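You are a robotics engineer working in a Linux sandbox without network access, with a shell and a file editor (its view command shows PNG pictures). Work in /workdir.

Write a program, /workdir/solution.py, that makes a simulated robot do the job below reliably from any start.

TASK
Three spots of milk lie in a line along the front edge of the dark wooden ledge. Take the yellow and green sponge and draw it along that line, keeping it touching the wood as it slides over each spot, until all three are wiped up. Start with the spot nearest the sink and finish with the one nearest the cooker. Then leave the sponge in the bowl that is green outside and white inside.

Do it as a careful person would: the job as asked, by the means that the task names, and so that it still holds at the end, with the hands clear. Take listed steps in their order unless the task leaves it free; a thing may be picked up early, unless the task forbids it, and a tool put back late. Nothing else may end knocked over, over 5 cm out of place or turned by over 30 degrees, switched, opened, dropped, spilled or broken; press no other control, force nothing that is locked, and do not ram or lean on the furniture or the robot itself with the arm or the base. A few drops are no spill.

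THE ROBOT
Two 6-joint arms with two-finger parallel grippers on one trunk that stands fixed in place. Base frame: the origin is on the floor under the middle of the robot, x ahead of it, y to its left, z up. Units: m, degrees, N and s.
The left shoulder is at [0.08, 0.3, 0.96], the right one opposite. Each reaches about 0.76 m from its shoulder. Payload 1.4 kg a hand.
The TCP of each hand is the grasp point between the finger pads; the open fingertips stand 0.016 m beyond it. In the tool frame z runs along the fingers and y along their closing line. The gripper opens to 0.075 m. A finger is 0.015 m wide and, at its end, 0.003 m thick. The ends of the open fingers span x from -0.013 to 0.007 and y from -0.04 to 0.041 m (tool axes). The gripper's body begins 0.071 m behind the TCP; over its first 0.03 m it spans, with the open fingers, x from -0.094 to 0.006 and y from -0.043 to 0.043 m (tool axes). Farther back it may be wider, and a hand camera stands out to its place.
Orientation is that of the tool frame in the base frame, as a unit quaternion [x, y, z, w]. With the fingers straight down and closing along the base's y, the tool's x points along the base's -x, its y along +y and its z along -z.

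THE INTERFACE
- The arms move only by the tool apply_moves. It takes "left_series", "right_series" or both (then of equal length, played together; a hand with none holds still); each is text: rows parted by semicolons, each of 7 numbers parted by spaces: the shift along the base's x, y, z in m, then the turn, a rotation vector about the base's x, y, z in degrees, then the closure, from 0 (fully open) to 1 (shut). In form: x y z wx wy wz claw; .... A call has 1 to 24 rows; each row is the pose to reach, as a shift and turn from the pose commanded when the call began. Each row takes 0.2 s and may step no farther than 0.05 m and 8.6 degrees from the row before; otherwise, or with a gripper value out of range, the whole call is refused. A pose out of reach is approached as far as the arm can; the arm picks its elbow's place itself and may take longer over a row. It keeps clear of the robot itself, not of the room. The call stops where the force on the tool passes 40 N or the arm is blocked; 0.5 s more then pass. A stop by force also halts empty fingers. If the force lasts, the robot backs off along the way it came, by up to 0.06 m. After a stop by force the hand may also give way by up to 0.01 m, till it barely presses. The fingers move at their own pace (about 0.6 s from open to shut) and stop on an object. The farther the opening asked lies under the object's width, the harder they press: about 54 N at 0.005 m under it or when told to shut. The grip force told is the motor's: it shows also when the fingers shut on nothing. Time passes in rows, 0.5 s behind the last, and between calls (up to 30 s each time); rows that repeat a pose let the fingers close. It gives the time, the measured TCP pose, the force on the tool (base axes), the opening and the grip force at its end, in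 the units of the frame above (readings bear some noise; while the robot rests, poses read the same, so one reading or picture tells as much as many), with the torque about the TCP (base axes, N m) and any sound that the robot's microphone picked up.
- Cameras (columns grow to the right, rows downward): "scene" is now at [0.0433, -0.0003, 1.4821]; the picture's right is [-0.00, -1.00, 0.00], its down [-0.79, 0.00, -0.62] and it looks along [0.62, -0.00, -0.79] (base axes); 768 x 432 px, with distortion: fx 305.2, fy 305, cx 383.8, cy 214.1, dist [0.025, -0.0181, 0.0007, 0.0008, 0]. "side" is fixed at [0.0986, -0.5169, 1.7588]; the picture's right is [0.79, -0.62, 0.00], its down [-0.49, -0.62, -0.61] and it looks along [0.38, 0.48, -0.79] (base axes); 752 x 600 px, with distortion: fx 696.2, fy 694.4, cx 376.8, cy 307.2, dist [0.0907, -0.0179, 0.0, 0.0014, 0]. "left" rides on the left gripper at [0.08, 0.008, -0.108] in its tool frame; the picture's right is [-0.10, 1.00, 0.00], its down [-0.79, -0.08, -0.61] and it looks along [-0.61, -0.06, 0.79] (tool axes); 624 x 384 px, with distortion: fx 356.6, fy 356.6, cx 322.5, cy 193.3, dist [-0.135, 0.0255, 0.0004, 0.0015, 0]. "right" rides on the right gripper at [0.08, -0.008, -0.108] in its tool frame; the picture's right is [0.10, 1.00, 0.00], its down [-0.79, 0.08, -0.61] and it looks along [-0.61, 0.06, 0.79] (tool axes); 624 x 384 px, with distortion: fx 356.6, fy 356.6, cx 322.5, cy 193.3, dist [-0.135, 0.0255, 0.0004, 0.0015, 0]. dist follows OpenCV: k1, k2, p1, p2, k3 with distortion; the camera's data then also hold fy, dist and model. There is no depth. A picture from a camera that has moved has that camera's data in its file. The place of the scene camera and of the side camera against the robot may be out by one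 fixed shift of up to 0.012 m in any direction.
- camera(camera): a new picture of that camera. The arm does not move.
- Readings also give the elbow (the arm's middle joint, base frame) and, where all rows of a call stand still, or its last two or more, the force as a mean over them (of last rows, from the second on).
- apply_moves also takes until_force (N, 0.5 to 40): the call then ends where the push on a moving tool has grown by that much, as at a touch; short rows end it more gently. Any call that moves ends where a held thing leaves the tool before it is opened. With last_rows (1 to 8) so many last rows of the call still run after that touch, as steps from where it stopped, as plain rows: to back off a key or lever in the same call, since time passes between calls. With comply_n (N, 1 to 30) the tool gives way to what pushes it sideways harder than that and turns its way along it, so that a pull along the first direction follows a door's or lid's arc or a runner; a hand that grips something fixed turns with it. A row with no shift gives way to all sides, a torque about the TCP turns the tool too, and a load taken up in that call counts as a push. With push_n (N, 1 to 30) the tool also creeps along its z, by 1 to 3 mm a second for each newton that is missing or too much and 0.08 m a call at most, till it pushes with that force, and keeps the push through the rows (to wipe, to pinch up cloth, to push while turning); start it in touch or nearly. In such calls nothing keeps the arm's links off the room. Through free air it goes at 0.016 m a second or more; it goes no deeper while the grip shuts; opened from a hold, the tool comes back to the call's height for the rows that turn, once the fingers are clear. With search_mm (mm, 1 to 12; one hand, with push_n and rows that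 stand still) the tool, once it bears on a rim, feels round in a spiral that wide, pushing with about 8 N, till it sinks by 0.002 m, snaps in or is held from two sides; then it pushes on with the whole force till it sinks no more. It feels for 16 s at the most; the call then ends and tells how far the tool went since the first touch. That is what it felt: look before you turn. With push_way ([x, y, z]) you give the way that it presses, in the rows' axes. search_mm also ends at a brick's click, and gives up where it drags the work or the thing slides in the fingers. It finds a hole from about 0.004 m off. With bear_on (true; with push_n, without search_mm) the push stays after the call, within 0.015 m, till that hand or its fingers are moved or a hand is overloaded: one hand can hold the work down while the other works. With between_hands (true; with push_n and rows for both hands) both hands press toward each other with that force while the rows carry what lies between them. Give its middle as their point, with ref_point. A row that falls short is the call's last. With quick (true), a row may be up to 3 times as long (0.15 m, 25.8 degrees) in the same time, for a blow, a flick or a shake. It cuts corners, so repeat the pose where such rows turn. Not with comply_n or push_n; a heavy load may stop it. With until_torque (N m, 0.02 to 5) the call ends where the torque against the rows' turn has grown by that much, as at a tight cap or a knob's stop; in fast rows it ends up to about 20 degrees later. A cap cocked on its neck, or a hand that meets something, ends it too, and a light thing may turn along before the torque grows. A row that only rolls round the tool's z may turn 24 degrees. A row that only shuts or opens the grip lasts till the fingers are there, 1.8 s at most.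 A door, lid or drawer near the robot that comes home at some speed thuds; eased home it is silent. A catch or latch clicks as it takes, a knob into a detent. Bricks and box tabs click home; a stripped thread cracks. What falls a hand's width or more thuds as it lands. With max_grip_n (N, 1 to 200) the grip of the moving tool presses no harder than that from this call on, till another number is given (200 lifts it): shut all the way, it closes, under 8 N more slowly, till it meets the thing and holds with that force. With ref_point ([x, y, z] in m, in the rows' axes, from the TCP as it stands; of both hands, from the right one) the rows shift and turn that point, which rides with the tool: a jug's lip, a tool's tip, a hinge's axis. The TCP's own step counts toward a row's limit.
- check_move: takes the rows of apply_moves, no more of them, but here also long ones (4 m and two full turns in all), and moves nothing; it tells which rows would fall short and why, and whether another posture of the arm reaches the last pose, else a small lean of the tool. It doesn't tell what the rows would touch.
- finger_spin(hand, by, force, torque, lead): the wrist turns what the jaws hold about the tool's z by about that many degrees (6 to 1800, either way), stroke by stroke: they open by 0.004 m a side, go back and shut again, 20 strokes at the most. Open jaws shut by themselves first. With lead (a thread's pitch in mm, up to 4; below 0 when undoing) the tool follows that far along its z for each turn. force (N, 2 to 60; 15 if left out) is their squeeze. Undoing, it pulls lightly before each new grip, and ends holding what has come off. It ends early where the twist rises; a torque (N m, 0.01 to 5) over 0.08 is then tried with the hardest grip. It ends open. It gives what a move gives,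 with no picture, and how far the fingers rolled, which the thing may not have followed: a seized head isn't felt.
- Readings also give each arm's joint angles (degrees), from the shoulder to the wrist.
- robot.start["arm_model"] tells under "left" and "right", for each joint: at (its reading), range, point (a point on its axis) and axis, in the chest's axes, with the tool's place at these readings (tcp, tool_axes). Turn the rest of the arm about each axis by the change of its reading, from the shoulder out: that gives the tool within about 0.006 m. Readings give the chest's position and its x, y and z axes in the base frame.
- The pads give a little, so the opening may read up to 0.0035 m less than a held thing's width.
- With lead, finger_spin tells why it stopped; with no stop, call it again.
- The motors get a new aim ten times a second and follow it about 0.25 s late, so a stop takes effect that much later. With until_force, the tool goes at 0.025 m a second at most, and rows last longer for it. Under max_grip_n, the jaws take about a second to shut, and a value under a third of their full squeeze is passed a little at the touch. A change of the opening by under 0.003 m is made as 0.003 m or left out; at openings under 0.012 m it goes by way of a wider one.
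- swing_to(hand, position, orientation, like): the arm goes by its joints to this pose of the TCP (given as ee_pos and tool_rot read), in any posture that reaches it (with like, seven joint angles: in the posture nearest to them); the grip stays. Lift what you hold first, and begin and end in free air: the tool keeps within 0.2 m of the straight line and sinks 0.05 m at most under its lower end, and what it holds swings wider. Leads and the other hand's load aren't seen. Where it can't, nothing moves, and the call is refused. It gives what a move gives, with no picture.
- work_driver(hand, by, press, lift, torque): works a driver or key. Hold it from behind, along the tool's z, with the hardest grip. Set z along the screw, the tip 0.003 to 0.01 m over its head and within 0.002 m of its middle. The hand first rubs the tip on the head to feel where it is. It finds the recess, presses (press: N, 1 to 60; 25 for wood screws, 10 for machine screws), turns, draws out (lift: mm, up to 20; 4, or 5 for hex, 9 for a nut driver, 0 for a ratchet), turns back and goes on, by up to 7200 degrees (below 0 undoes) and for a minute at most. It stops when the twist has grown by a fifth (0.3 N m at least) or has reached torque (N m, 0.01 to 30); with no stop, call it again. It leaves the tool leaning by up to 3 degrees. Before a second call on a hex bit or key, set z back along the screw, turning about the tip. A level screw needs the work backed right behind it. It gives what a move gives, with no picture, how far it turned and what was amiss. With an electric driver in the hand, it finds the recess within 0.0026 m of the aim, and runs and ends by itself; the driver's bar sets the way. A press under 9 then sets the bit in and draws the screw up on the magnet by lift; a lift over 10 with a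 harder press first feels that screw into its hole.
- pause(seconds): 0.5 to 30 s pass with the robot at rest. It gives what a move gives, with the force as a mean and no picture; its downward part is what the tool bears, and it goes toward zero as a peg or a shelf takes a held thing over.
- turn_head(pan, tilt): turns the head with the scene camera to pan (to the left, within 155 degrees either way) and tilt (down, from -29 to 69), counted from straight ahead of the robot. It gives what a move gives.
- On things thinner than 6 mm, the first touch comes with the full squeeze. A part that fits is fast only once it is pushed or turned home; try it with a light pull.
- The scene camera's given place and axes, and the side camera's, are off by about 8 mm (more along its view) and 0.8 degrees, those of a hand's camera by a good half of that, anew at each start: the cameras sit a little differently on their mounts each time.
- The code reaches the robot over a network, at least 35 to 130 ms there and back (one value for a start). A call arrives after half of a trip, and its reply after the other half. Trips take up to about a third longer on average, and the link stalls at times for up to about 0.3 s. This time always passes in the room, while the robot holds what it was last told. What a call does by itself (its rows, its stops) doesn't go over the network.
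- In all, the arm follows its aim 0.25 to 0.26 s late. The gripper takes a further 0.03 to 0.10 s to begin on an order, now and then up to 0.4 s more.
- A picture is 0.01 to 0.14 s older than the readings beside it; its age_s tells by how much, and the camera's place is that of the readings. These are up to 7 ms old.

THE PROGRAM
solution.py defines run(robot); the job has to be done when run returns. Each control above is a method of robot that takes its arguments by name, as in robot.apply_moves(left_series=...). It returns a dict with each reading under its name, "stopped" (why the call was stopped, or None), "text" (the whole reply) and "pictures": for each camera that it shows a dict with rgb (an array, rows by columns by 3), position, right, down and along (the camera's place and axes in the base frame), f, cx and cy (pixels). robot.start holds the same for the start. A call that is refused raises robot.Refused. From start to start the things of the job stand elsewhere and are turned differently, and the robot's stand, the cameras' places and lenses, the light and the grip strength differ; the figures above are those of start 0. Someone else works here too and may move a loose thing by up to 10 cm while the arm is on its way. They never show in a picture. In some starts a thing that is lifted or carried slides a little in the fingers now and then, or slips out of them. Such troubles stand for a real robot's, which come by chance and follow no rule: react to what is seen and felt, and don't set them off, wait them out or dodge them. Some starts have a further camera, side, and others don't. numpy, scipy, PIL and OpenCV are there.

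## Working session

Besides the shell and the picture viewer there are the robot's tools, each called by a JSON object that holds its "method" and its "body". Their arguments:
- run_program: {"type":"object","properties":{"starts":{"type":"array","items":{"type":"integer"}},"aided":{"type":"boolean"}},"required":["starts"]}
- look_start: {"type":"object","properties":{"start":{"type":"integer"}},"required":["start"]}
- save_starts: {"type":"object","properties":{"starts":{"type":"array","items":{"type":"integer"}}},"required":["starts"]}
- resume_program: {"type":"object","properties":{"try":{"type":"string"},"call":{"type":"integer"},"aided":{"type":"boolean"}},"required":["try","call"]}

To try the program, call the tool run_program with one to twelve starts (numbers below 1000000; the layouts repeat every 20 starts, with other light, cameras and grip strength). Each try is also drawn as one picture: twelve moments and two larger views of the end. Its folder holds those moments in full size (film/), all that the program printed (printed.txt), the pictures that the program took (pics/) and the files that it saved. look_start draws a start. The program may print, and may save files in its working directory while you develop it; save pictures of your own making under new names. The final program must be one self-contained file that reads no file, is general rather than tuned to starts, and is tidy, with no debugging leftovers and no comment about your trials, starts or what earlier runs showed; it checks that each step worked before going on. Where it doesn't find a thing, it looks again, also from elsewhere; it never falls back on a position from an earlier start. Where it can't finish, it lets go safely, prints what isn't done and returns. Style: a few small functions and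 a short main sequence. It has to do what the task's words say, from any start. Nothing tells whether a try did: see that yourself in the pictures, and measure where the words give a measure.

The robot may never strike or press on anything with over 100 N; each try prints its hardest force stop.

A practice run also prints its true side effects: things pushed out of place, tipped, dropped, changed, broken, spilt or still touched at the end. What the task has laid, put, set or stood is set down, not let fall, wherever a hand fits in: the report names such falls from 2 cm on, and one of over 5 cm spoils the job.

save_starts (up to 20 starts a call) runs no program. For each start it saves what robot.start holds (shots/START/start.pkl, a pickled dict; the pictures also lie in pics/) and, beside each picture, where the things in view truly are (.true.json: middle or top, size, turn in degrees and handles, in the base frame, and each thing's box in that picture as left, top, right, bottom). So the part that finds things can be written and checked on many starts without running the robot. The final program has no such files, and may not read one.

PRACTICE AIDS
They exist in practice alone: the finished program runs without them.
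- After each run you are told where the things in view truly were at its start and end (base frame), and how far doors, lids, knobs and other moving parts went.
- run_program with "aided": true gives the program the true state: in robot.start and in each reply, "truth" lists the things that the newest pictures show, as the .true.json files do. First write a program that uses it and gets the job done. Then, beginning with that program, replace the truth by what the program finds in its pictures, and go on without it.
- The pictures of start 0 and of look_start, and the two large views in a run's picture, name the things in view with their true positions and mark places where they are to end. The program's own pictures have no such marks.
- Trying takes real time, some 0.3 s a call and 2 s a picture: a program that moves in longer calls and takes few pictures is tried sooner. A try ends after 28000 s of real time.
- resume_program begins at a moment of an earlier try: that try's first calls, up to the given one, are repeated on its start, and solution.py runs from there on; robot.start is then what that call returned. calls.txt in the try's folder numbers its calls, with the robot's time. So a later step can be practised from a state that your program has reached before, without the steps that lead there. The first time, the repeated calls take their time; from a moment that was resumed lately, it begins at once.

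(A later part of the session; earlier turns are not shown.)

```bash
cd /workdir; ls; ls dev runs; cat dev/build.sh dev/brief.sh; wc -l dev/p*.py
```

```text
__pycache__
dev
pics
runs
shots
solution.py
start0
dev:
brief.sh
build.sh
common.py
crop.py
e1.py
e2.py
fing.py
hand.png
kin.py
lib0.py
m0.png
m12.png
m16.png
m4.png
m8.png
mont.py
ortho.png
p1_vision.py
p2_arm.py
p3_plan.py
p4_job.py
p9_dev.py
t1.py
t10.py
t11.py
t2.py
t3.py
t4.py
t5.py
t6.py
t7.py
t8.py
t9.py
v.png

runs:
002_start2
003_start2
004_start2
005_start1
005_start11
005_start18
005_start4
006_start0
006_start1
006_start10
006_start3
006_start4
006_start5
006_start6
006_start7
006_start8
006_start9
#!/bin/bash
cd /workdir/dev
cat p1_vision.py p2_arm.py p3_plan.py p4_job.py p9_dev.py > ../solution.py
python -m py_compile ../solution.py && wc -l ../solution.py
#!/bin/bash
# brief.sh RUNDIR... : notes and stops only
for d in "$@"; do echo "=== $d"; grep -E '^\[|Setback|Traceback|Error|stopped|File|Not done|not done' $d/printed.txt | grep -v ' sight ' | cut -c1-${W:-230}; done
  341 dev/p1_vision.py
  167 dev/p2_arm.py
  143 dev/p3_plan.py
  227 dev/p4_job.py
   87 dev/p9_dev.py
  965 total
```

```bash
cd /workdir; cat dev/p1_vision.py
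```

```text
"""Wipe three spots of milk off the ledge with the sponge, then leave the sponge in the green bowl.

The left arm wipes and the right arm serves the bowl; the sponge changes hands by being laid on the
ledge. The head camera finds the things, and each hand's own camera guides its fingers round the sponge.
"""
import contextlib
import itertools
import math
from collections import namedtuple

import cv2
import numpy as np
from scipy.optimize import least_squares
from scipy.spatial.transform import Rotation

LEDGE_Z = 0.91
SPONGE_SIZE = np.array([0.098, 0.066, 0.035])
PAD_Z = 0.0085           # where the green pad begins, above the sponge's middle
BOWL_RADIUS = 0.074
RIM_Z = LEDGE_Z + 0.068
JAW = 0.075
UP = np.array([0.0, 0.0, 1.0])

Pose = namedtuple("Pose", "p R")
Sponge = namedtuple("Sponge", "p yaw rest")      # p: on the ledge under its middle; rest: its roll, 0 with the pad up


class Setback(Exception):
    """A step did not work; the job goes on from a fresh look."""


# ---------------------------------------------------------------- geometry

def turn(axes, *degrees):
    """Rotations about the named axes; the angles may be arrays."""
    angles = np.stack(np.broadcast_arrays(*degrees), -1)
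    flat = Rotation.from_euler(axes, angles.reshape(-1, len(axes)), degrees=True).as_matrix()
    return flat.reshape(angles.shape[:-1] + (3, 3))


def rotvec(R):
    return Rotation.from_matrix(R).as_rotvec(degrees=True)


def from_rotvec(w):
    return Rotation.from_rotvec(w, degrees=True).as_matrix()


def tool(yaw, lean, roll=0.0):
    """Fingers down, leaning forward by lean, then rolled about the heading and turned to yaw."""
    return turn("ZXY", yaw, roll, -lean) * [-1, 1, -1]


def tool_angles(R):
    yaw, roll, back = Rotation.from_matrix(R * [-1, 1, -1]).as_euler("ZXY", degrees=True)
    return np.array([yaw, -back, roll])


def rotate(R, v):
    return np.einsum("...ij,...j->...i", R, v)


def moved(pose, shift):
    return Pose(pose.p + shift, pose.R)


def heading(yaw):
    return np.array([math.cos(math.radians(yaw)), math.sin(math.radians(yaw)), 0.0])


def bearing(way):
    return math.degrees(math.atan2(way[1], way[0]))


def on_ledge(point):
    return np.array([point[0], point[1], LEDGE_Z])


def flat_distance(a, b):
    return np.linalg.norm((np.asarray(a) - b)[..., :2], axis=-1)


def cube(reach, count):
    return np.stack(np.meshgrid(*[np.linspace(-reach, reach, count)] * 3), -1).reshape(-1, 3)


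def flat_shifts(reach, count):
    return np.stack(np.meshgrid(*[np.linspace(-reach, reach, count)] * 2, 0), -1).reshape(-1, 3)


def sponge_pose(sponge):
    return Pose(sponge.p + UP * sponge_size(sponge.rest)[2] / 2, turn("ZX", sponge.yaw, sponge.rest))


def sponge_size(rest):
    """Length, width and height of the sponge as it lies."""
    return np.abs(turn("x", rest)) @ SPONGE_SIZE


# ---------------------------------------------------------------- pictures

class View:
    """A picture with its camera model; mount replaces the camera's given pose."""

    def __init__(self, picture, mount=None):
        self.rgb = picture["rgb"].astype(np.float32)
        axes = np.column_stack([picture[k] for k in ("right", "down", "along")])
        self.pose = mount or Pose(np.array(picture["position"], float), axes)
        self.focal = np.array([picture["f"], picture.get("fy", picture["f"])])
        self.centre = np.array([picture["cx"], picture["cy"]])
        self.dist = picture.get("dist", np.zeros(5))

    def project(self, points):
        local = (points - self.pose.p) @ self.pose.R
        x, y = np.moveaxis(local[..., :2] / np.maximum(local[..., 2:], 1e-3), -1, 0)
        k1, k2, p1, p2, k3 = self.dist
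        r = np.minimum(x * x + y * y, 2.5)
        gain = 1 + r * (k1 + r * (k2 + r * k3))
        bent = [x * gain + 2 * p1 * x * y + p2 * (r + 2 * x * x), y * gain + p1 * (r + 2 * y * y) + 2 * p2 * x * y]
        return np.stack(bent, -1) * self.focal + self.centre

    def sample(self, image, points):
        """The image's values at a two-dimensional array of points in space."""
        uv = self.project(points).astype(np.float32)
        return cv2.remap(image, uv[..., 0], uv[..., 1], cv2.INTER_LINEAR)

    def colours(self, grey=None):
        """Masks of green and yellow, balanced on the grey points or else on the bright parts."""
        log = np.log(cv2.GaussianBlur(self.rgb, (0, 0), 0.8) + 6)
        tint = np.dstack([log[..., 1] - log[..., 0], log[..., 1] - log[..., 2]])
        if grey is None:
            neutral = tint[(self.rgb.max(2) < 240) & (self.rgb.mean(2) > np.percentile(self.rgb.mean(2), 70))]
        else:
            neutral = self.sample(tint, grey[None])[0]
        over_red, over_blue = np.moveaxis(tint - np.median(neutral, axis=0), -1, 0)
        green = (over_red > 0.13) & (over_red + over_blue > 0.17)
        yellow = ~green & (over_red > -0.28) & (over_blue > np.maximum(0.25 - over_red, 0.32 + over_red))
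        return green.astype(np.uint8), yellow.astype(np.uint8)


def table_grid(z, step=0.002):
    """Points at height z over the space before the robot."""
    x, y = np.meshgrid(np.arange(0.28, 0.84, step), np.arange(-0.56, 0.62, step), indexing="ij")
    return np.dstack([x, y, np.full(x.shape, z)])


def blobs(mask):
    count, labels, stats, _ = cv2.connectedComponentsWithStats(mask.astype(np.uint8))
    return [labels == i for i in range(1, count) if stats[i, cv2.CC_STAT_AREA] > 20]


def finger_edges():
    """Points on the edges of the open fingers, and the edges' directions, in the tool frame."""
    outer = [(6, 3.1, 14), (6, 4.8, 4), (6, 6.2, -4), (6, 8, -12), (6, 15.8, -30), (6, 23.3, -49), (6, 24.1, -57)]
    inner = [(-9.2, 0, 13), (-21.1, 0, 0), (-29.3, 0, -15), (-37.3, 0, -30), (-49.4, 0, -45)]
    root, tip = [(6, 3, -59.5), (6, 21, -59.5)], [(6, 0, 16), (6, 3, 16)]
    points, ways = [], []
    for (line, count), side in itertools.product(((outer, 5), (inner, 7), (root, 10), (tip, 4)), (1, -1)):
        line = (np.array(line) / 1000 + [0, JAW / 2, 0]) * [1, side, 1]
        for a, b in zip(line, line[1:]):
            points += [a + (b - a) * (k + 0.5) / count for k in range(count)]
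            ways += [(b - a) / np.linalg.norm(b - a)] * count
    return np.array(points), np.array(ways)


def fit_mount(view):
    """The hand camera's true pose in the tool frame, from where it sees the open fingers."""
    points, ways = finger_edges()
    along = view.project(points + 0.001 * ways) - view.project(points)
    tx, ty = (along / np.linalg.norm(along, axis=1, keepdims=True)).T[..., None]
    shift = np.zeros(3)
    for blur, reach, count in ((2.0, 0.016, 21), (1.2, 0.0018, 7), (1.2, 0.0006, 7)):
        r, g, b = cv2.split(cv2.GaussianBlur(np.log(view.rgb + 12), (0, 0), blur))
        image = np.dstack([(r + g + b) / 3, 2 * (r - b), 2 * (r - g)]) * blur / 8
        shifts = shift + cube(reach, count)
        gx, gy = (view.sample(cv2.Sobel(image, -1, *d), points - shifts[:, None]) for d in ((1, 0), (0, 1)))
        edge = np.maximum(np.linalg.norm(gx * ty - gy * tx, axis=2) - np.linalg.norm(gx * tx + gy * ty, axis=2), 0)
        shift = shifts[(edge / (edge + 0.05)).mean(1).argmax()]
    return Pose(view.pose.p + shift, view.pose.R)


def sponge_slab(low, high):
    """Surface points of the sponge between two heights, in its own frame."""
    corner, edge = 0.008, 0.003
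    angle = np.radians(np.arange(7.5, 360, 15))
    way = np.column_stack([np.cos(angle), np.sin(angle)])
    rings = []
    for z in (low, low + edge / 3, low + edge, high - edge, high - edge / 3, high):
        inset = edge - math.sqrt(max(edge ** 2 - max(abs(z) - SPONGE_SIZE[2] / 2 + edge, 0) ** 2, 0))
        ring = np.sign(way) * (SPONGE_SIZE[:2] / 2 - corner) + way * (corner - inset)
        rings.append(np.column_stack([ring, np.full(len(ring), z)]))
    return np.vstack(rings)


class SpongeFit:
    """Lays the sponge's outline, and that of its layer nearer the camera, on the picture's colours."""

    def __init__(self, view, grey=None):
        green, yellow = view.colours(grey)
        half = SPONGE_SIZE[2] / 2
        self.view, self.mask = view, cv2.morphologyEx(green | yellow, cv2.MORPH_CLOSE, np.ones((3, 3), np.uint8))
        self.whole = sponge_slab(-half, half), self.signed_distance(self.mask)
        self.pad = sponge_slab(PAD_Z, half), self.signed_distance(green)
        self.foam = sponge_slab(-half, PAD_Z), self.signed_distance(yellow)

    @staticmethod
    def signed_distance(mask):
        inside, outside = (cv2.distanceTransform(m, cv2.DIST_L2, 5) for m in (mask, 1 - mask))
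        return cv2.GaussianBlur(np.where(mask > 0, 0.5 - inside, outside - 0.5), (0, 0), 0.7) - 100

    def outlines(self, pose):
        layer = self.pad if (self.view.pose.p - pose.p) @ pose.R[:, 2] > PAD_Z else self.foam
        for points, distance in (self.whole, layer):
            uv = self.view.project(points @ pose.R.T + pose.p)
            hull = cv2.convexHull(uv.astype(np.float32), returnPoints=False).ravel()
            hull = np.r_[hull, hull[0]]
            way = np.r_[0, np.cumsum(np.linalg.norm(np.diff(uv[hull], axis=0), axis=1))]
            marks = np.linspace(0, way[-1], 70, endpoint=False)
            yield np.column_stack([np.interp(marks, way, c) for c in points[hull].T]), distance

    def misfit(self, outlines, R, places):
        """Pixels from each outline point to its colour's border, for each of the places."""
        return np.hstack([self.view.sample(d, o @ R.T + places[:, None]) + 100 for o, d in outlines])

    def search(self, guesses, shifts, blur):
        """The best of the guessed poses, each tried with all shifts."""
        found = []
        for pose in guesses:
            cost = np.minimum(np.abs(self.misfit(self.outlines(pose), pose.R, pose.p + shifts)), blur).mean(1)
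            found.append((cost.min(), Pose(pose.p + shifts[cost.argmin()], pose.R)))
        return min(found, key=lambda f: f[0])[1]

    def refine(self, guess, shift_spread, turn_spread, pixels):
        """The fitted pose, and the share of its outline that lies on the borders."""
        spread, x = np.r_[shift_spread, turn_spread], np.zeros(6)

        def posed(x):
            return Pose(guess.p + x[:3] * spread[:3], from_rotvec(x[3:] * spread[3:]) @ guess.R)

        def residuals(x, outlines, scale):
            pose = posed(x)
            e = self.misfit(outlines, pose.R, pose.p[None])[0] / scale
            return np.r_[e / np.sqrt(1 + e * e), 0.7 * x]

        def slopes(x, *args):
            return np.column_stack([(residuals(x + d, *args) - residuals(x - d, *args)) / 0.06 for d in 0.03 * np.eye(6)])

        for scale in (4 * pixels, 2 * pixels, pixels):
            outlines = list(self.outlines(posed(x)))
            x = least_squares(residuals, x, slopes, args=(outlines, scale), max_nfev=15).x
        pose = posed(x)
        return pose, np.mean(np.abs(self.misfit(outlines, pose.R, pose.p[None])) < 1.5 * pixels)


def find_sponge(view, bowl):
    """The sponge as it lies on the ledge, on whichever side, or None."""
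    fit, grid = SpongeFit(view), table_grid(LEDGE_Z + 0.025)
    green, yellow = (view.sample(mask, grid) > 0 for mask in view.colours())
    shifts = flat_shifts(0.016, 9)
    best, best_share = None, 0.6
    for blob in blobs(view.sample(fit.mask, grid) & (flat_distance(grid, bowl) > BOWL_RADIUS + 0.008)):
        if not 600 < blob.sum() < 5000 or (blob & yellow).sum() < 40 or (blob & green).sum() < 40:
            continue
        place, green_share = on_ledge(grid[blob].mean(0)), green[blob].mean()
        for rest in (0 if green_share > 0.4 else 180, 90):
            guesses = [sponge_pose(Sponge(place, yaw, rest)) for yaw in range(0, 360 if rest == 90 else 180, 10)]
            pose, share = fit.refine(fit.search(guesses, shifts, 4), [0.02, 0.02, 1e-4], [0.1, 0.1, 15], 1.0)
            if share > best_share:
                best, best_share = Sponge(on_ledge(pose.p), bearing(pose.R[:, 0]), rest), share
    return best


def track_sponge(view, pose):
    """How far sideways of this pose the held sponge is, by the foam at its near end; None if that is hidden."""
    y, z = (axis.ravel() for axis in np.meshgrid(np.linspace(-1.4, 1.4, 15), np.linspace(-1.75, 1.75, 8)))
    inside = np.maximum(np.abs(y), np.abs(z)) < 0.95
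    face = np.column_stack([np.full(len(y), -SPONGE_SIZE[0] / 2), 0.031 * y, 0.013 * z - 0.0045])
    shifts = flat_shifts(0.05, 51)
    yellow = view.sample(view.colours()[1].astype(np.float32), pose.p + face @ pose.R.T + shifts[:, None])
    score = yellow[:, inside].mean(1) - yellow[:, ~inside].mean(1)
    return shifts[score > score.max() - 0.02].mean(0) if score.max() > 0.45 else None


def rearranged(before, now, place):
    """Whether green or yellow shows near the place where the earlier picture had none."""
    grid = table_grid(LEDGE_Z + 0.02)
    old, new = (view.sample(np.maximum(*view.colours()), grid) for view in (before, now))
    fresh = cv2.erode(new, np.ones((3, 3), np.uint8)) > cv2.dilate(old, np.ones((5, 5), np.uint8))
    return fresh[flat_distance(grid, place) < 0.12].sum() > 30


def find_bowl(view):
    """The middle of the bowl's rim, a circle with white within and green below it, or None."""
    grid = table_grid(RIM_Z)
    green = view.colours()[0]
    light = np.log(view.rgb.min(2) + 10)
    white = ((view.rgb.min(2) > 0.75 * view.rgb.max(2)) & (view.rgb.min(2) > 60)).astype(np.float32)
    near = cv2.dilate(view.sample(green, grid), np.ones((41, 41), np.uint8), iterations=2) > 0
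    centres = grid[::2, ::2][near[::2, ::2]][:32000]
    ways = np.array([heading(a) for a in range(0, 360, 6)])
    for _ in range(2):
        if not len(centres):
            return None
        inner, outer = (centres[:, None] + ways * (BOWL_RADIUS + d) for d in (-0.004, 0.004))
        step = np.clip(view.sample(light, inner) - view.sample(light, outer), 0, 0.5) * 2 * view.sample(white, inner)
        crescent = (step * view.sample(green.astype(np.float32), outer)).mean(1)
        score = step.mean(1) + 2 * crescent
        best = score.argmax()
        centre, centres = centres[best], centres[best] + flat_shifts(0.004, 9)
    return centre if crescent[best] > 0.06 and score[best] > 0.45 else None


def sponge_in_bowl(view, bowl):
    grid = table_grid(RIM_Z)
    green, yellow = view.colours()
    return (view.sample(green | yellow, grid)[flat_distance(grid, bowl) < BOWL_RADIUS - 0.006] > 0).mean() > 0.2


def find_milk(view):
    """White patches with dark wood all round them, as arrays of their points, the leftmost first."""
    grid = table_grid(LEDGE_Z)
    top = view.sample(view.rgb, grid)
    pale, warmth = top.min(2), (top[..., 0] + 4) / (top[..., 2] + 4)
    ground = cv2.medianBlur(pale.astype(np.uint8), 61).astype(np.float32)
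    patches = []
    for blob in blobs((pale > 1.4 * ground + 12) & (pale > 0.7 * top.max(2)) & (warmth < 1.15)):
        inner, outer = (cv2.dilate(blob.astype(np.uint8), np.ones((k, k), np.uint8)) > 0 for k in (7, 21))
        ring = outer & ~inner
        on_wood = np.percentile(warmth[ring], 25) > np.median(warmth[blob]) + 0.06
        plain = np.percentile(pale[ring], 80) < min(0.7 * np.median(pale[blob]), 1.7 * np.percentile(pale[ring], 20))
        if on_wood and plain and np.ptp(grid[blob], axis=0).max() < 0.1:
            patches.append(grid[blob])
    return sorted(patches, key=lambda patch: -patch[:, 1].mean())


def find_spots(view):
    """The middles of the three spots in a line, from the sink on the left to the cooker, or None."""
    middles = [(p.min(0) + p.max(0)) / 2 for p in find_milk(view) if len(p) > 150]
    lines = [np.array(three) for three in itertools.combinations(middles, 3)]
    lines = [line for line in lines if np.ptp(line[:, 0]) < 0.06 and np.ptp(line[:, 1]) < 0.4]
    return min(lines, key=lambda line: flat_distance(line[1], line.mean(0)), default=None)
```

```bash
cd /workdir; cat dev/p2_arm.py dev/p3_plan.py
```

```text
# ---------------------------------------------------------------- the arms

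# Balls (x, y, z, radius) in the tool frame that cover the open hand: first its fingertips, last its camera.
HAND = np.array([(x, side * y, z, r) for x, y, z, r in [
    (0.007, 0.040, 0.016, 0), (-0.013, 0.040, 0.016, 0), (0.006, 0.046, -0.012, 0), (0.006, 0.054, -0.03, 0),
    (0.006, 0.062, -0.05, 0), (0.006, 0.062, -0.07, 0), (-0.035, 0.045, -0.02, 0), (-0.06, 0.055, -0.05, 0),
    (-0.094, 0.062, -0.075, 0), (0.04, 0, -0.12, 0.01), (0.092, 0.008, -0.124, 0.018)] for side in (1, -1)])
FINGER_GREY = np.array([(0.006, y, z) for y in (-0.048, -0.044, 0.044, 0.048) for z in np.linspace(-0.05, -0.03, 8)])


def bowl_gap(points, bowl, hollow=False):
    """How far the points are from the bowl, taken as a half ball."""
    out, up = flat_distance(points, bowl), points[..., 2] - RIM_Z
    wall = np.hypot(out, up) - BOWL_RADIUS
    if hollow:
        return np.where(up > 0, np.hypot(out - BOWL_RADIUS, up), np.abs(wall))
    return np.where(up > 0, np.hypot(np.maximum(out - BOWL_RADIUS, 0), up), wall)


class Arm:
    """One arm. Poses are given as the head camera sees the room; offset and twist lead from there to the readings."""

    def __init__(self, robot, side):
        self.robot, self.side, self.reply = robot, side, robot.start
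        self.offset, self.twist = np.zeros(3), np.eye(3)
        self.aim, self.claw, self.held = self.reading, 0.0, None
        self.learn_links(robot.start["arm_model"][side], np.array(robot.start["chest position"]))
        picture = robot.start["pictures"].get(side) or self.picture()
        given, hand = View(picture).pose, self.reading
        self.mount = fit_mount(View(picture, Pose(hand.R.T @ (given.p - hand.p), hand.R.T @ given.R)))
        self.home = Pose(np.array([0.25, 0.48, 1.02]), tool(30, 20)) if side == "left" else \
            Pose(np.array([0.27, -0.40, 1.02]), tool(-10, 20))

    def learn_links(self, model, chest):
        point, swing_axis = np.array(model["point"]) + chest, np.array(model["axis"][5])
        hand = Pose(np.array(model["tcp"]) + chest, np.array(model["tool_axes"]).T)
        wrist = point[5] + swing_axis * ((point[6] - point[5]) @ swing_axis)
        self.base, self.shoulder = np.r_[point[0, :2], point[1, 2]], flat_distance(point[0], point[1])
        self.links = np.linalg.norm([point[3] - point[1], point[4] - point[3], wrist - point[4]], axis=1)
        self.wrist = hand.R.T @ (wrist - hand.p)
        at, limits = (np.array(model[key])[[1, 3, 4, 5, 6]] for key in ("at", "range"))
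        self.limits = limits + (self.joints(hand)[0] - at)[:, None]

    def joints(self, pose):
        """Angles of the five joints beyond the first, and how much the arm lacks of full stretch."""
        upper, fore, last = self.links
        wrist = pose.p + rotate(pose.R, self.wrist) - self.base
        far = np.hypot(wrist[..., 0], wrist[..., 1])
        out, x, z = wrist * [1, 1, 0] / far[..., None], pose.R[..., 0], pose.R[..., 2]
        pitch = np.arctan2((z * out).sum(-1), -z[..., 2])
        swing = np.arcsin(np.clip((z * np.cross(UP, out)).sum(-1), -1, 1))
        roll = np.arccos(np.clip(-(x * out).sum(-1) * np.cos(pitch) - x[..., 2] * np.sin(pitch), -1, 1))
        r, h = far - self.shoulder - last * np.sin(pitch), wrist[..., 2] + last * np.cos(pitch)
        bend = np.arccos(np.clip((r * r + h * h - upper ** 2 - fore ** 2) / (2 * upper * fore), -1, 1))
        lift = np.arctan2(r, h) - np.arctan2(fore * np.sin(bend), upper + fore * np.cos(bend))
        angles = np.stack(np.broadcast_arrays(lift, bend, np.pi - pitch - lift - bend, swing, roll), -1)
        return np.degrees(angles), upper + fore - np.hypot(r, h)

    def inward(self, point):
        way = (self.base - point) * [1, 1, 0]
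        return way / np.linalg.norm(way, axis=-1, keepdims=True)

    def room(self, pose, bowl, hollow=False, floor=None):
        """What these poses have to spare, in metres, of reach and of clearance; below zero they won't do."""
        angles, slack = self.joints(self.as_read(pose))
        spare = np.minimum(angles - self.limits[:, 0], self.limits[:, 1] - angles).min(-1) - 3
        points = pose.p[..., None, :] + HAND[:, :3] @ np.swapaxes(pose.R, -1, -2)
        heights = points[..., 2] - HAND[:, 3]
        clear = heights[..., -2:].min(-1) - LEDGE_Z - 0.008 if floor is None else heights.min(-1) - floor
        if bowl is not None:
            clear = np.minimum(clear, (bowl_gap(points, bowl, hollow) - HAND[:, 3]).min(-1))
        return np.minimum(np.minimum(slack - 0.005, spare * 0.002), clear)

    @property
    def reading(self):
        return Pose(np.array(self.reply[self.side + "_ee_pos"]),
                    Rotation.from_quat(self.reply[self.side + "_tool_rot"]).as_matrix())

    @property
    def pose(self):
        return Pose(self.reading.p - self.offset, self.twist @ self.reading.R)

    @property
    def gripping(self):
        return self.reply[self.side + "_gripper_force"] > 2 and self.reply[self.side + "_gripper_width"] > 0.008

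    def as_read(self, pose):
        return Pose(pose.p + self.offset, self.twist.T @ pose.R)

    def picture(self):
        return self.robot.camera(camera=self.side)["pictures"][self.side]

    def play(self, poses):
        """Sends readings' poses as rows; a stop or a lost sponge is a setback."""
        for first in range(0, len(poses), 22):
            part = poses[first:first + 22]
            rows = [np.r_[pose.p - self.aim.p, rotvec(pose.R @ self.aim.R.T), self.claw] for pose in part]
            series = "; ".join(" ".join(f"{value:.5f}" for value in row) for row in rows)
            self.reply = self.robot.apply_moves(**{self.side + "_series": series})
            self.aim = self.reading if self.reply["stopped"] else part[-1]
            if self.held and not self.gripping:
                self.held = None
                raise Setback("the sponge slipped out of the fingers")
            if self.reply["stopped"]:
                raise Setback(self.reply["stopped"])

    def move(self, *goals, step=0.03):
        corners = [self.aim] + [self.as_read(goal) for goal in goals]
        self.play([pose for a, b in zip(corners, corners[1:]) for pose in between(a, b, step)])

    def settle(self, goal, step=0.015):
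        """Moves to the goal and makes up for what the soft joints leave it short by."""
        self.move(goal, step=step)
        goal = self.as_read(goal)
        for _ in range(3):
            miss = goal.p - self.reading.p
            if np.linalg.norm(miss) < 0.0025 or np.linalg.norm(self.aim.p + miss - goal.p) > 0.02:
                break
            self.play([moved(self.aim, 0.85 * miss)] * 2)

    def travel(self, goal, bowl, floor):
        """Moves to the goal by the shortest way that is within reach and clear of the bowl and the floor height."""
        start = self.pose
        if np.linalg.norm(self.aim.p - self.reading.p) > 0.016 or np.linalg.norm(rotvec(self.aim.R.T @ self.reading.R)) > 5:
            self.aim = self.reading

        def detours(pose):
            return [[]] + [[moved(pose, UP * up + self.inward(pose.p) * back)]
                           for up, back in ((0.03, 0.04), (0, 0.08), (0.05, 0.1), (0.03, 0.16))]

        def merit(way):
            corners = [start] + way
            poses = Pose(*map(np.array, zip(*(p for a, b in zip(corners, corners[1:]) for p in between(a, b, 0.015)))))
            room = self.room(poses, bowl, floor=floor)
            if self.held and bowl is not None:
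                room = np.minimum(room, bowl_gap(held_corners(poses, self.held), bowl).min(-1))
            return -np.maximum(0.015 - room, 0).sum() - 0.002 * len(room)

        self.move(*max((a + b + [goal] for a in detours(start) for b in detours(goal)), key=merit))

    def set_jaws(self, width):
        self.claw = 1 - width / JAW
        with contextlib.suppress(Setback):       # foam that gives way can pass for a thing leaving the fingers
            self.play([self.aim])

    def sight(self, sponge, reach):
        """Sees the sponge with the hand camera, and so learns where the hand truly is."""
        lying, hand = sponge_pose(sponge), self.pose
        fit = SpongeFit(View(self.picture(), self.mount), FINGER_GREY)
        guess = Pose(hand.R.T @ (lying.p - hand.p), self.reading.R.T @ lying.R)
        seen, share = fit.refine(fit.search([guess], cube(reach, 15), 15), [0.02] * 3, [4] * 3, 1.5)
        R = lying.R @ seen.R.T
        offset, twist = self.reading.p - lying.p + R @ seen.p, R @ self.reading.R.T
        if share < 0.65 or np.linalg.norm(rotvec(twist)) > 11 or np.linalg.norm(offset) > 0.055:
            self.offset, self.twist = np.zeros(3), np.eye(3)
            raise Setback("the sponge does not lie where it was seen")
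        self.offset, self.twist = offset, twist


def between(a, b, step):
    """Poses from a (left out) to b, close enough to be rows."""
    first, last = tool_angles(a.R), tool_angles(b.R)
    count = max(1, math.ceil(np.linalg.norm(b.p - a.p) / step), math.ceil(np.abs(last - first).sum() / 7))
    shares = np.arange(1, count + 1)[:, None] / count
    return [Pose(*pair) for pair in zip(a.p + (b.p - a.p) * shares, tool(*(first + (last - first) * shares).T))]


# ---------------------------------------------------------------- choosing grips and places

LIFT = 0.03
Grip = namedtuple("Grip", "p R cost")            # the tool's pose against the lying sponge; arrays hold many
Held = namedtuple("Held", "grip sponge")         # with the sponge as it lay when it was taken


def make_grips():
    lean, roll, back = np.array(list(itertools.product(
        (0, 10, 18, 24, 30, 34, 38, 42, 45), (0, -5, 5), (0, 0.01, 0.02)))).T
    R = tool(0, lean, roll)
    height = 0.007 - np.abs(roll) * 0.0003 - (R[:, 2] @ HAND[:4, :3].T).min(1)
    cost = np.abs(roll) / 8 + back / 0.025 + np.abs(lean - 28) / 60 + np.maximum(lean - 38, 0) / 12
    return Grip(np.column_stack([-0.004 - back, 0 * back, height]), R, cost)


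def make_presses():
    """Both fingertips on the sponge's back, the hand across its length: to drag it with."""
    lean, side = np.array(list(itertools.product((20, 30, 38, 45, 52), (90, -90)))).T
    R = tool(side, lean)
    tips = UP * 0.014 + rotate(turn("z", side), [0.008, 0, 0])
    return Grip(tips - R @ [0.007, 0, 0.016], R, np.abs(lean - 30) / 60)


GRIPS, PRESSES = make_grips(), make_presses()


def nth(grips, index):
    return Grip(*(field[index] for field in grips))


def hand_at(grip, place, yaw, pitch=0.0):
    """The tool's pose that has the sponge over this place, its far end raised by pitch."""
    R, middle = turn("ZY", yaw, -pitch), UP * SPONGE_SIZE[2] / 2
    return Pose(place + middle + rotate(R, grip.p - middle), R @ grip.R)


def held_sponge(hand, held):
    """The pose of the held sponge's middle."""
    R = hand.R @ held.grip.R.T
    return Pose(hand.p + rotate(R, UP * sponge_size(held.sponge.rest)[2] / 2 - held.grip.p),
                R @ turn("x", held.sponge.rest))


def held_corners(hand, held):
    pose = held_sponge(hand, held)
    return pose.p[..., None, :] + cube(0.47, 2) * SPONGE_SIZE @ np.swapaxes(pose.R, -1, -2)


def poised(grasp, rest=0):
    """Drawn back along the fingers till their tips are just over the sponge."""
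    along = grasp.R[..., 2]
    return moved(grasp, along / along[..., 2:] * (sponge_size(rest)[2] - 0.001))


def raised(arm, pose, height=LIFT):
    return moved(pose, UP * height + arm.inward(pose.p) * 0.03)


def strain(room):
    """The cost of having little room."""
    return np.where(room < 0, np.inf, 4000 * np.maximum(0.025 - room, 0) ** 2)


def grasp_cost(arm, grips, place, yaw, bowl, rest=0):
    """The cost of taking or laying the sponge at this place and yaw."""
    grasp = hand_at(grips, place, yaw)
    stages = grasp, poised(grasp, rest), raised(arm, poised(grasp, rest), 0.025), raised(arm, grasp)
    return grips.cost + strain(np.min([arm.room(stage, bowl) for stage in stages], axis=0))


def stroke(spots, yaw):
    """The sponge's places from before the first spot to beyond the last."""
    way = (spots[-1] - spots[0]) / np.linalg.norm(spots[-1] - spots[0])
    lead = way * (0.085 + 0.0004 * abs(yaw))
    return np.array([spots[0] - lead, *spots, spots[-1] + 0.8 * lead])


def wipe_costs(arm, grips, spots, bowl):
    """The costs of wiping with these grips, and the sponge's yaw for each row of them."""
    yaws = np.array([0, -10, -20, -30])
    rooms = [arm.room(hand_at(grips, stroke(spots, yaw)[:, None], yaw), bowl).min(0) for yaw in yaws]
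    return strain(np.array(rooms)) + np.abs(yaws)[:, None] / 100, yaws


def in_bowl(grips, bowl, yaw, pitch):
    """The tool's poses with the sponge just over the rim, and with it resting in the bowl."""
    over = bowl + UP * (0.018 + 0.0007 * pitch)
    return hand_at(grips, over, yaw, pitch), hand_at(grips, bowl - UP * 0.042, yaw, pitch)


def bowl_costs(arm, grips, bowl):
    """The costs of serving the bowl with these grips, and the sponge's yaw and pitch for each row of them."""
    ways = np.array(list(itertools.product((0, -20, 20), (0, 5, 10, 15, 20)))) + [bearing(-arm.inward(bowl)), 0]
    costs = [strain(np.min([arm.room(pose, bowl, hollow=True) for pose in in_bowl(grips, bowl, *way)], axis=0))
             + way[1] / 25 + abs(way[0] - ways[0, 0]) / 100 for way in ways]
    return np.reshape(costs, (len(ways), -1)), ways


def grasps(arm, grips, scene, use_cost=0):
    """The ways to take the sponge where it lies, from either end, each with its cost; the cheapest first."""
    sponge = scene.sponge
    ends = sponge._replace(yaw=(sponge.yaw + 180) % 360 - 180), \
        sponge._replace(yaw=sponge.yaw % 360 - 180, rest=-sponge.rest)
    costs = [grasp_cost(arm, grips, end.p, end.yaw, scene.bowl, end.rest) + use_cost for end in ends]
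    ways = [(cost, Held(nth(grips, i), end)) for end, row in zip(ends, costs) for i, cost in enumerate(row)]
    return sorted(ways, key=lambda way: way[0])


def handover_places(taker, use_cost, scene, origin):
    """Free places on the ledge, with yaws, and what it costs the taker to get the sponge from each."""
    x, y, yaw = np.array(list(itertools.product(
        scene.spots[:, 0].mean() + np.array([-0.03, -0.01, 0.02, 0.05, 0.08]),
        np.arange(-0.16, 0.17, 0.02), range(-60, 61, 10)))).T
    places = np.column_stack([x, y, np.full(len(x), LEDGE_Z)])
    free = flat_distance(places, scene.bowl) > 0.15
    for spot in scene.milk:
        free &= flat_distance(places, spot) > 0.105
    places, yaw = places[free], yaw[free]
    usable = np.isfinite(use_cost)
    costs = grasp_cost(taker, nth(GRIPS, usable), places[:, None], yaw[:, None], scene.bowl) + use_cost[usable]
    return places, yaw, costs.min(1, initial=np.inf) + 2 * flat_distance(places, origin)


def best_handover(giver, grip, offers, bowl):
    """The cheapest of these places that the giver can serve with this grip: cost, place and yaw."""
    places, yaws, costs = offers
    costs = costs + grasp_cost(giver, grip, places, yaws, bowl)
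    if not np.isfinite(costs).any():
        return np.inf, None, None
    return costs.min(), places[costs.argmin()], yaws[costs.argmin()]


def best_transfer(arms, grips, scene, offers):
    """The cheapest way to bring the sponge to one of these places: cost, arm, grip, place and yaw."""
    plans = []
    for arm in arms:
        for cost, held in grasps(arm, grips, scene)[:15]:
            lay_cost, place, yaw = best_handover(arm, held.grip, offers, scene.bowl)
            plans.append((cost - held.grip.cost + lay_cost, arm, held, place, yaw))
    return min(plans, key=lambda plan: plan[0])
```

```bash
cd /workdir; cat dev/p4_job.py dev/p9_dev.py
```

```text
# ---------------------------------------------------------------- the steps

SQUEEZE = 0.62           # the share of its width that the gripped sponge keeps
PRESS = 0.009            # how far the wiping arm aims below where the wood stops it
HEAD_ANGLES = ((5, 52), (-10, 56), (20, 48), (5, 60))
Scene = namedtuple("Scene", "sponge bowl spots milk view")


def survey(robot, spots):
    """Finds the things, turning the head if one is missing. The sponge is None once it is in the bowl."""
    for pan, tilt in HEAD_ANGLES:
        robot.turn_head(pan=pan, tilt=tilt)
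        view = head_view(robot)
        bowl, line = find_bowl(view), find_spots(view) if spots is None else spots
        if bowl is None or line is None:
            continue
        milk = [p.mean(0) for p in find_milk(view) if flat_distance(line, p.mean(0)).min() < 0.05]
        if sponge_in_bowl(view, bowl):
            return Scene(None, bowl, line, milk, view)
        sponge = find_sponge(view, bowl)
        if sponge:
            return Scene(sponge, bowl, line, milk, view)
    raise Setback("the sponge, the bowl or the three spots cannot be seen")


def head_view(robot):
    return View(robot.camera(camera="scene")["pictures"]["scene"])


def approach(arm, held, scene):
    """Brings the open fingers just over the sponge, guided by the hand camera; returns the pose of the grip."""
    (grip, sponge), bowl = held, scene.bowl
    grasp = hand_at(grip, sponge.p, sponge.yaw)
    ready = poised(grasp, sponge.rest)
    arm.travel(raised(arm, ready, 0.025), bowl, LEDGE_Z + sponge_size(sponge.rest)[2] + 0.015)
    arm.sight(sponge, 0.035)
    if min(arm.room(pose, bowl) for pose in (ready, grasp)) < -0.003:
        raise Setback("the sponge is out of reach for this grip")
    for _ in range(4):
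        arm.settle(ready)
        arm.sight(sponge, 0.01)
        if abs((arm.pose.p - ready.p) @ ready.R[:, 1]) < 0.002:
            break
    if rearranged(scene.view, head_view(arm.robot), sponge.p):
        raise Setback("the sponge has been moved")
    return grasp


def take(arm, held, scene):
    grasp = approach(arm, held, scene)
    arm.settle(grasp, step=0.01)
    arm.set_jaws(SQUEEZE * sponge_size(held.sponge.rest)[1])
    if not arm.gripping:
        raise Setback("the fingers did not get the sponge")
    arm.held = held
    arm.move(moved(grasp, UP * 0.015))
    arm.settle(raised(arm, grasp))


def drag(arm, held, place, yaw, scene):
    """Slides the sponge to the place under both fingertips."""
    press = approach(arm, held, scene)
    arm.set_jaws(0.055)
    arm.move(press, step=0.008)
    note("pressed", arm)
    arm.move(hand_at(held.grip, place, yaw), step=0.008)
    note("dragged", arm)
    withdraw(arm, scene.bowl)


def withdraw(arm, bowl):
    """Opens the fingers, draws them back and parks the arm."""
    arm.held = None
    arm.set_jaws(JAW)
    if flat_distance(arm.pose.p, arm.home.p) > 0.03:
        arm.move(poised(arm.pose), raised(arm, poised(arm.pose)), step=0.015)
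        arm.travel(arm.home, bowl, LEDGE_Z + 0.075)


def lay(arm, place, yaw, bowl):
    down = hand_at(arm.held.grip, place, yaw)
    arm.travel(raised(arm, down), bowl, LEDGE_Z + 0.015)
    arm.move(moved(down, UP * 0.01), step=0.015)
    arm.settle(down)
    withdraw(arm, bowl)


def align(arm, view, most=0.06):
    """Sets the arm's offset right by where the head camera sees the held sponge."""
    shift = track_sponge(view, held_sponge(arm.pose, arm.held))
    note("align", shift, "believed", held_sponge(arm.pose, arm.held).p)
    if shift is not None and np.linalg.norm(shift) < most:
        arm.offset = arm.offset - shift


def lane(arm, scene):
    """Poses that carry the sponge past the milk, as far behind it as the arm reaches."""
    for back, pitch in itertools.product((0.095, 0.08, 0.06, 0.04, 0.02, 0), (0, 5, 10)):
        places = scene.spots[[-1, 0]] + [[back, -0.04, LIFT], [back, 0.06, LIFT]]
        poses = [hand_at(arm.held.grip, p + UP * 0.0005 * pitch, bearing(-arm.inward(p)), pitch) for p in places]
        if min(arm.room(pose, scene.bowl) for pose in poses) > 0.008:
            break
    note("lane", back, pitch)
    return poses


def touch_down(arm, pose):
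    """Lowers the sponge till the wood holds the hand back; returns how far under this pose the arm then aims."""
    arm.settle(moved(pose, UP * 0.006))
    free_lag = max(arm.reading.p[2] - arm.aim.p[2], 0)
    for _ in range(8):
        arm.play([moved(arm.aim, UP * -0.004)] * 2)
        if arm.reading.p[2] - arm.aim.p[2] > free_lag + PRESS:
            return pose.p[2] + arm.offset[2] - arm.aim.p[2]
    raise Setback("the sponge did not meet the wood")


def wipe(arm, scene):
    """Draws the held sponge over the three spots in one stroke, from the sink to the cooker."""
    grip = arm.held.grip
    costs, yaws = wipe_costs(arm, grip, scene.spots, scene.bowl)
    yaw = yaws[costs[:, 0].argmin()]
    first, *others = (hand_at(grip, place, yaw) for place in stroke(scene.spots, yaw))
    behind = lane(arm, scene)
    arm.travel(behind[0], scene.bowl, LEDGE_Z + 0.015)
    arm.move(behind[1], moved(first, UP * LIFT))
    arm.settle(moved(first, UP * 0.015))
    align(arm, head_view(arm.robot))
    depth = touch_down(arm, first)
    note("depth", depth, yaw)
    for pose in others:
        arm.move(moved(pose, UP * -depth), step=0.01)
        note("stroke", arm)
        depth += np.clip(PRESS - (arm.reading.p[2] - arm.aim.p[2]), -0.002, 0.004)
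        align(arm, head_view(arm.robot), 0.02)
    arm.move(moved(arm.pose, UP * 0.01), raised(arm, arm.pose), step=0.015)


def serve(arm, bowl):
    """Sets the held sponge down in the bowl, once the bowl is seen to be right under it."""
    for _ in range(3):
        costs, ways = bowl_costs(arm, arm.held.grip, bowl)
        if not np.isfinite(costs).any():
            break
        over, down = in_bowl(arm.held.grip, bowl, *ways[costs[:, 0].argmin()])
        arm.travel(over, bowl, LEDGE_Z + 0.015)
        arm.settle(over)
        view = head_view(arm.robot)
        before, bowl = bowl, find_bowl(view)
        note("bowl over", bowl, before, ways[costs[:, 0].argmin()], costs.min())
        if bowl is None:
            break
        if flat_distance(bowl, before) < 0.015:
            align(arm, view)
            arm.settle(moved(over, bowl - before))
            arm.move(moved(down, bowl - before), step=0.008)
            note("down", arm)
            return withdraw(arm, bowl)
    raise Setback("the bowl is not where the hand can serve it")


def wiping_costs(arm, scene):
    return wipe_costs(arm, GRIPS, scene.spots, scene.bowl)[0].min(0)


def serving_costs(arm, scene):
    return bowl_costs(arm, GRIPS, scene.bowl)[0].min(0)


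def fetch(arm, other, scene, use_cost):
    """Takes the sponge with a grip fit for its use and returns True, or else moves it to a handier place."""
    cost, held = grasps(arm, GRIPS, scene, use_cost)[0]
    offers = handover_places(arm, use_cost, scene, scene.sponge.p)
    relays = handover_places(other, np.full(len(use_cost), offers[2].min() + 0.7), scene, scene.sponge.p)
    carry = best_transfer((arm, other), GRIPS, scene, offers)
    slide = best_transfer((arm, other), PRESSES, scene, [np.concatenate(both) for both in zip(offers, relays)])
    note("fetch", arm.side, cost, held, "\n[        carry", carry, "\n[        slide", slide)
    if cost < min(carry[0], slide[0]) + 0.7:
        take(arm, held, scene)
        return True
    if carry[0] < slide[0] + 0.2:
        _, giver, held, place, yaw = carry
        take(giver, held, scene)
        lay(giver, place, yaw, scene.bowl)
    elif np.isfinite(slide[0]):
        drag(*slide[1:], scene)
    else:
        raise Setback("neither arm can get at the sponge")
    return False


def hand_over(giver, taker, scene):
    clean = scene._replace(milk=[])
    offers = handover_places(taker, serving_costs(taker, scene), clean, giver.pose.p)
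    cost, place, yaw = best_handover(giver, giver.held.grip, offers, scene.bowl)
    note("hand over", cost, place, yaw)
    if not np.isfinite(cost):
        place, yaw = scene.spots[-1], 0
    lay(giver, place, yaw, scene.bowl)


def run(robot):
    arms = left, right = Arm(robot, "left"), Arm(robot, "right")
    for arm in arms:
        arm.move(Pose(arm.pose.p + [-0.015, 0, 0.08], tool(0, 10)), arm.home)
    scene, strokes = None, 0
    for _ in range(12):
        try:
            scene = survey(robot, scene and scene.spots)
            note("scene", scene)
            if scene.sponge is None:
                break
            if strokes == 0 or scene.milk and strokes < 3:
                if fetch(left, right, scene, wiping_costs(left, scene)):
                    wipe(left, scene)
                    strokes += 1
                    hand_over(left, right, scene)
            elif fetch(right, left, scene, serving_costs(right, scene)):
                serve(right, scene.bowl)
        except Setback as setback:
            print("Setback:", setback)
            for arm in arms:
                if arm.held:
                    lay(arm, arm.held.sponge.p, arm.held.sponge.yaw, scene.bowl)
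                withdraw(arm, scene and scene.bowl)


# ---------------------------------------------------------------- development only
import pickle, traceback
np.set_printoptions(precision=4, suppress=True, linewidth=220)
LOG, CLOCK = [], [0.0]


def fmt(v):
    if isinstance(v, Arm):
        r, d = v.reply, v.side
        return (f"{d} pose={v.pose.p} ang={tool_angles(v.pose.R).round(1)} lag={((v.reading.p - v.aim.p) * 1000).round(1)} "
                f"F={r[d + '_contact_force']} w={r[d + '_gripper_width']} gf={r[d + '_gripper_force']}")
    if isinstance(v, Held):
        return f"Held(ang={tool_angles(v.grip.R).round(0)} p={v.grip.p} yaw={v.sponge.yaw:.0f} rest={v.sponge.rest})"
    if isinstance(v, Scene):
        return f"sponge={v.sponge} bowl={v.bowl} spots={v.spots[:, :2].round(3).tolist()} milk={len(v.milk)}"
    if isinstance(v, tuple):
        return "(" + ", ".join(a.side if isinstance(a, Arm) else fmt(a) for a in v) + ")"
    return f"{v:.3f}" if isinstance(v, float) else str(v)


def note(*values):
    print(f"[{CLOCK[0]:6.1f}]", *map(fmt, values))


class Spy:
    def __init__(self, robot):
        self.robot, self.start, self.Refused, self.n = robot, robot.start, robot.Refused, 0

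    def __getattr__(self, name):
        def call(**kw):
            r = getattr(self.robot, name)(**kw)
            self.n += 1
            CLOCK[0] = r.get("clock", CLOCK[0])
            if name == "camera":
                LOG.append((self.n, kw["camera"], r))
                line = ""
                for t in r.get("truth") or []:
                    if t["name"] == "sponge":
                        c = np.array(t["corners"])[:, :2]
                        e = sorted([c[1] - c[0], c[2] - c[1]], key=lambda v: -np.linalg.norm(v))[0]
                        line += f" sponge {t['centre']} yaw {(bearing(e) + 90) % 180 - 90:.0f} top {t['top_z']}"
                    if t["name"] == "cereal bowl":
                        line += f" bowl {t['centre']}"
                print(f"         #{self.n} pic {len(LOG) - 1} {kw['camera']}{line}")
            elif name == "apply_moves":
                d = next(k for k in kw if k.endswith("_series"))[:-7]
                extra = [l for l in r["text"].split("\n") if l and not l.startswith(("left", "right", "chest", "head", "clock"))]
                print(f"         #{self.n} {d[0]} rows={kw[d + '_series'].count(';') + 1} t={r['clock']:.1f} p={r[d + '_ee_pos']} "
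                      f"ang={tool_angles(Rotation.from_quat(r[d + '_tool_rot']).as_matrix()).round(1)} F={r[d + '_contact_force']} "
                      f"w={r[d + '_gripper_width']} gf={r[d + '_gripper_force']} {r['stopped'] or ''} {extra or ''}")
            return r
        return call


def _wrap():
    sight = Arm.sight

    def spy_sight(self, *a, **k):
        before = self.offset
        try:
            return sight(self, *a, **k)
        finally:
            note("sight", "offset", (self.offset * 1000).round(1), "twist", rotvec(self.twist).round(1), "share", SHARE[0], self)
    Arm.sight = spy_sight
    refine = SpongeFit.refine

    def spy_refine(self, *a, **k):
        out = refine(self, *a, **k)
        SHARE[0] = float(out[1])
        return out
    SpongeFit.refine = spy_refine


SHARE = [0.0]
_wrap()
_run = run


def run(robot):
    try:
        _run(Spy(robot))
    except Exception:
        print(traceback.format_exc())
    finally:
        pickle.dump([robot.start] + LOG, open("log.pkl", "wb"))
```

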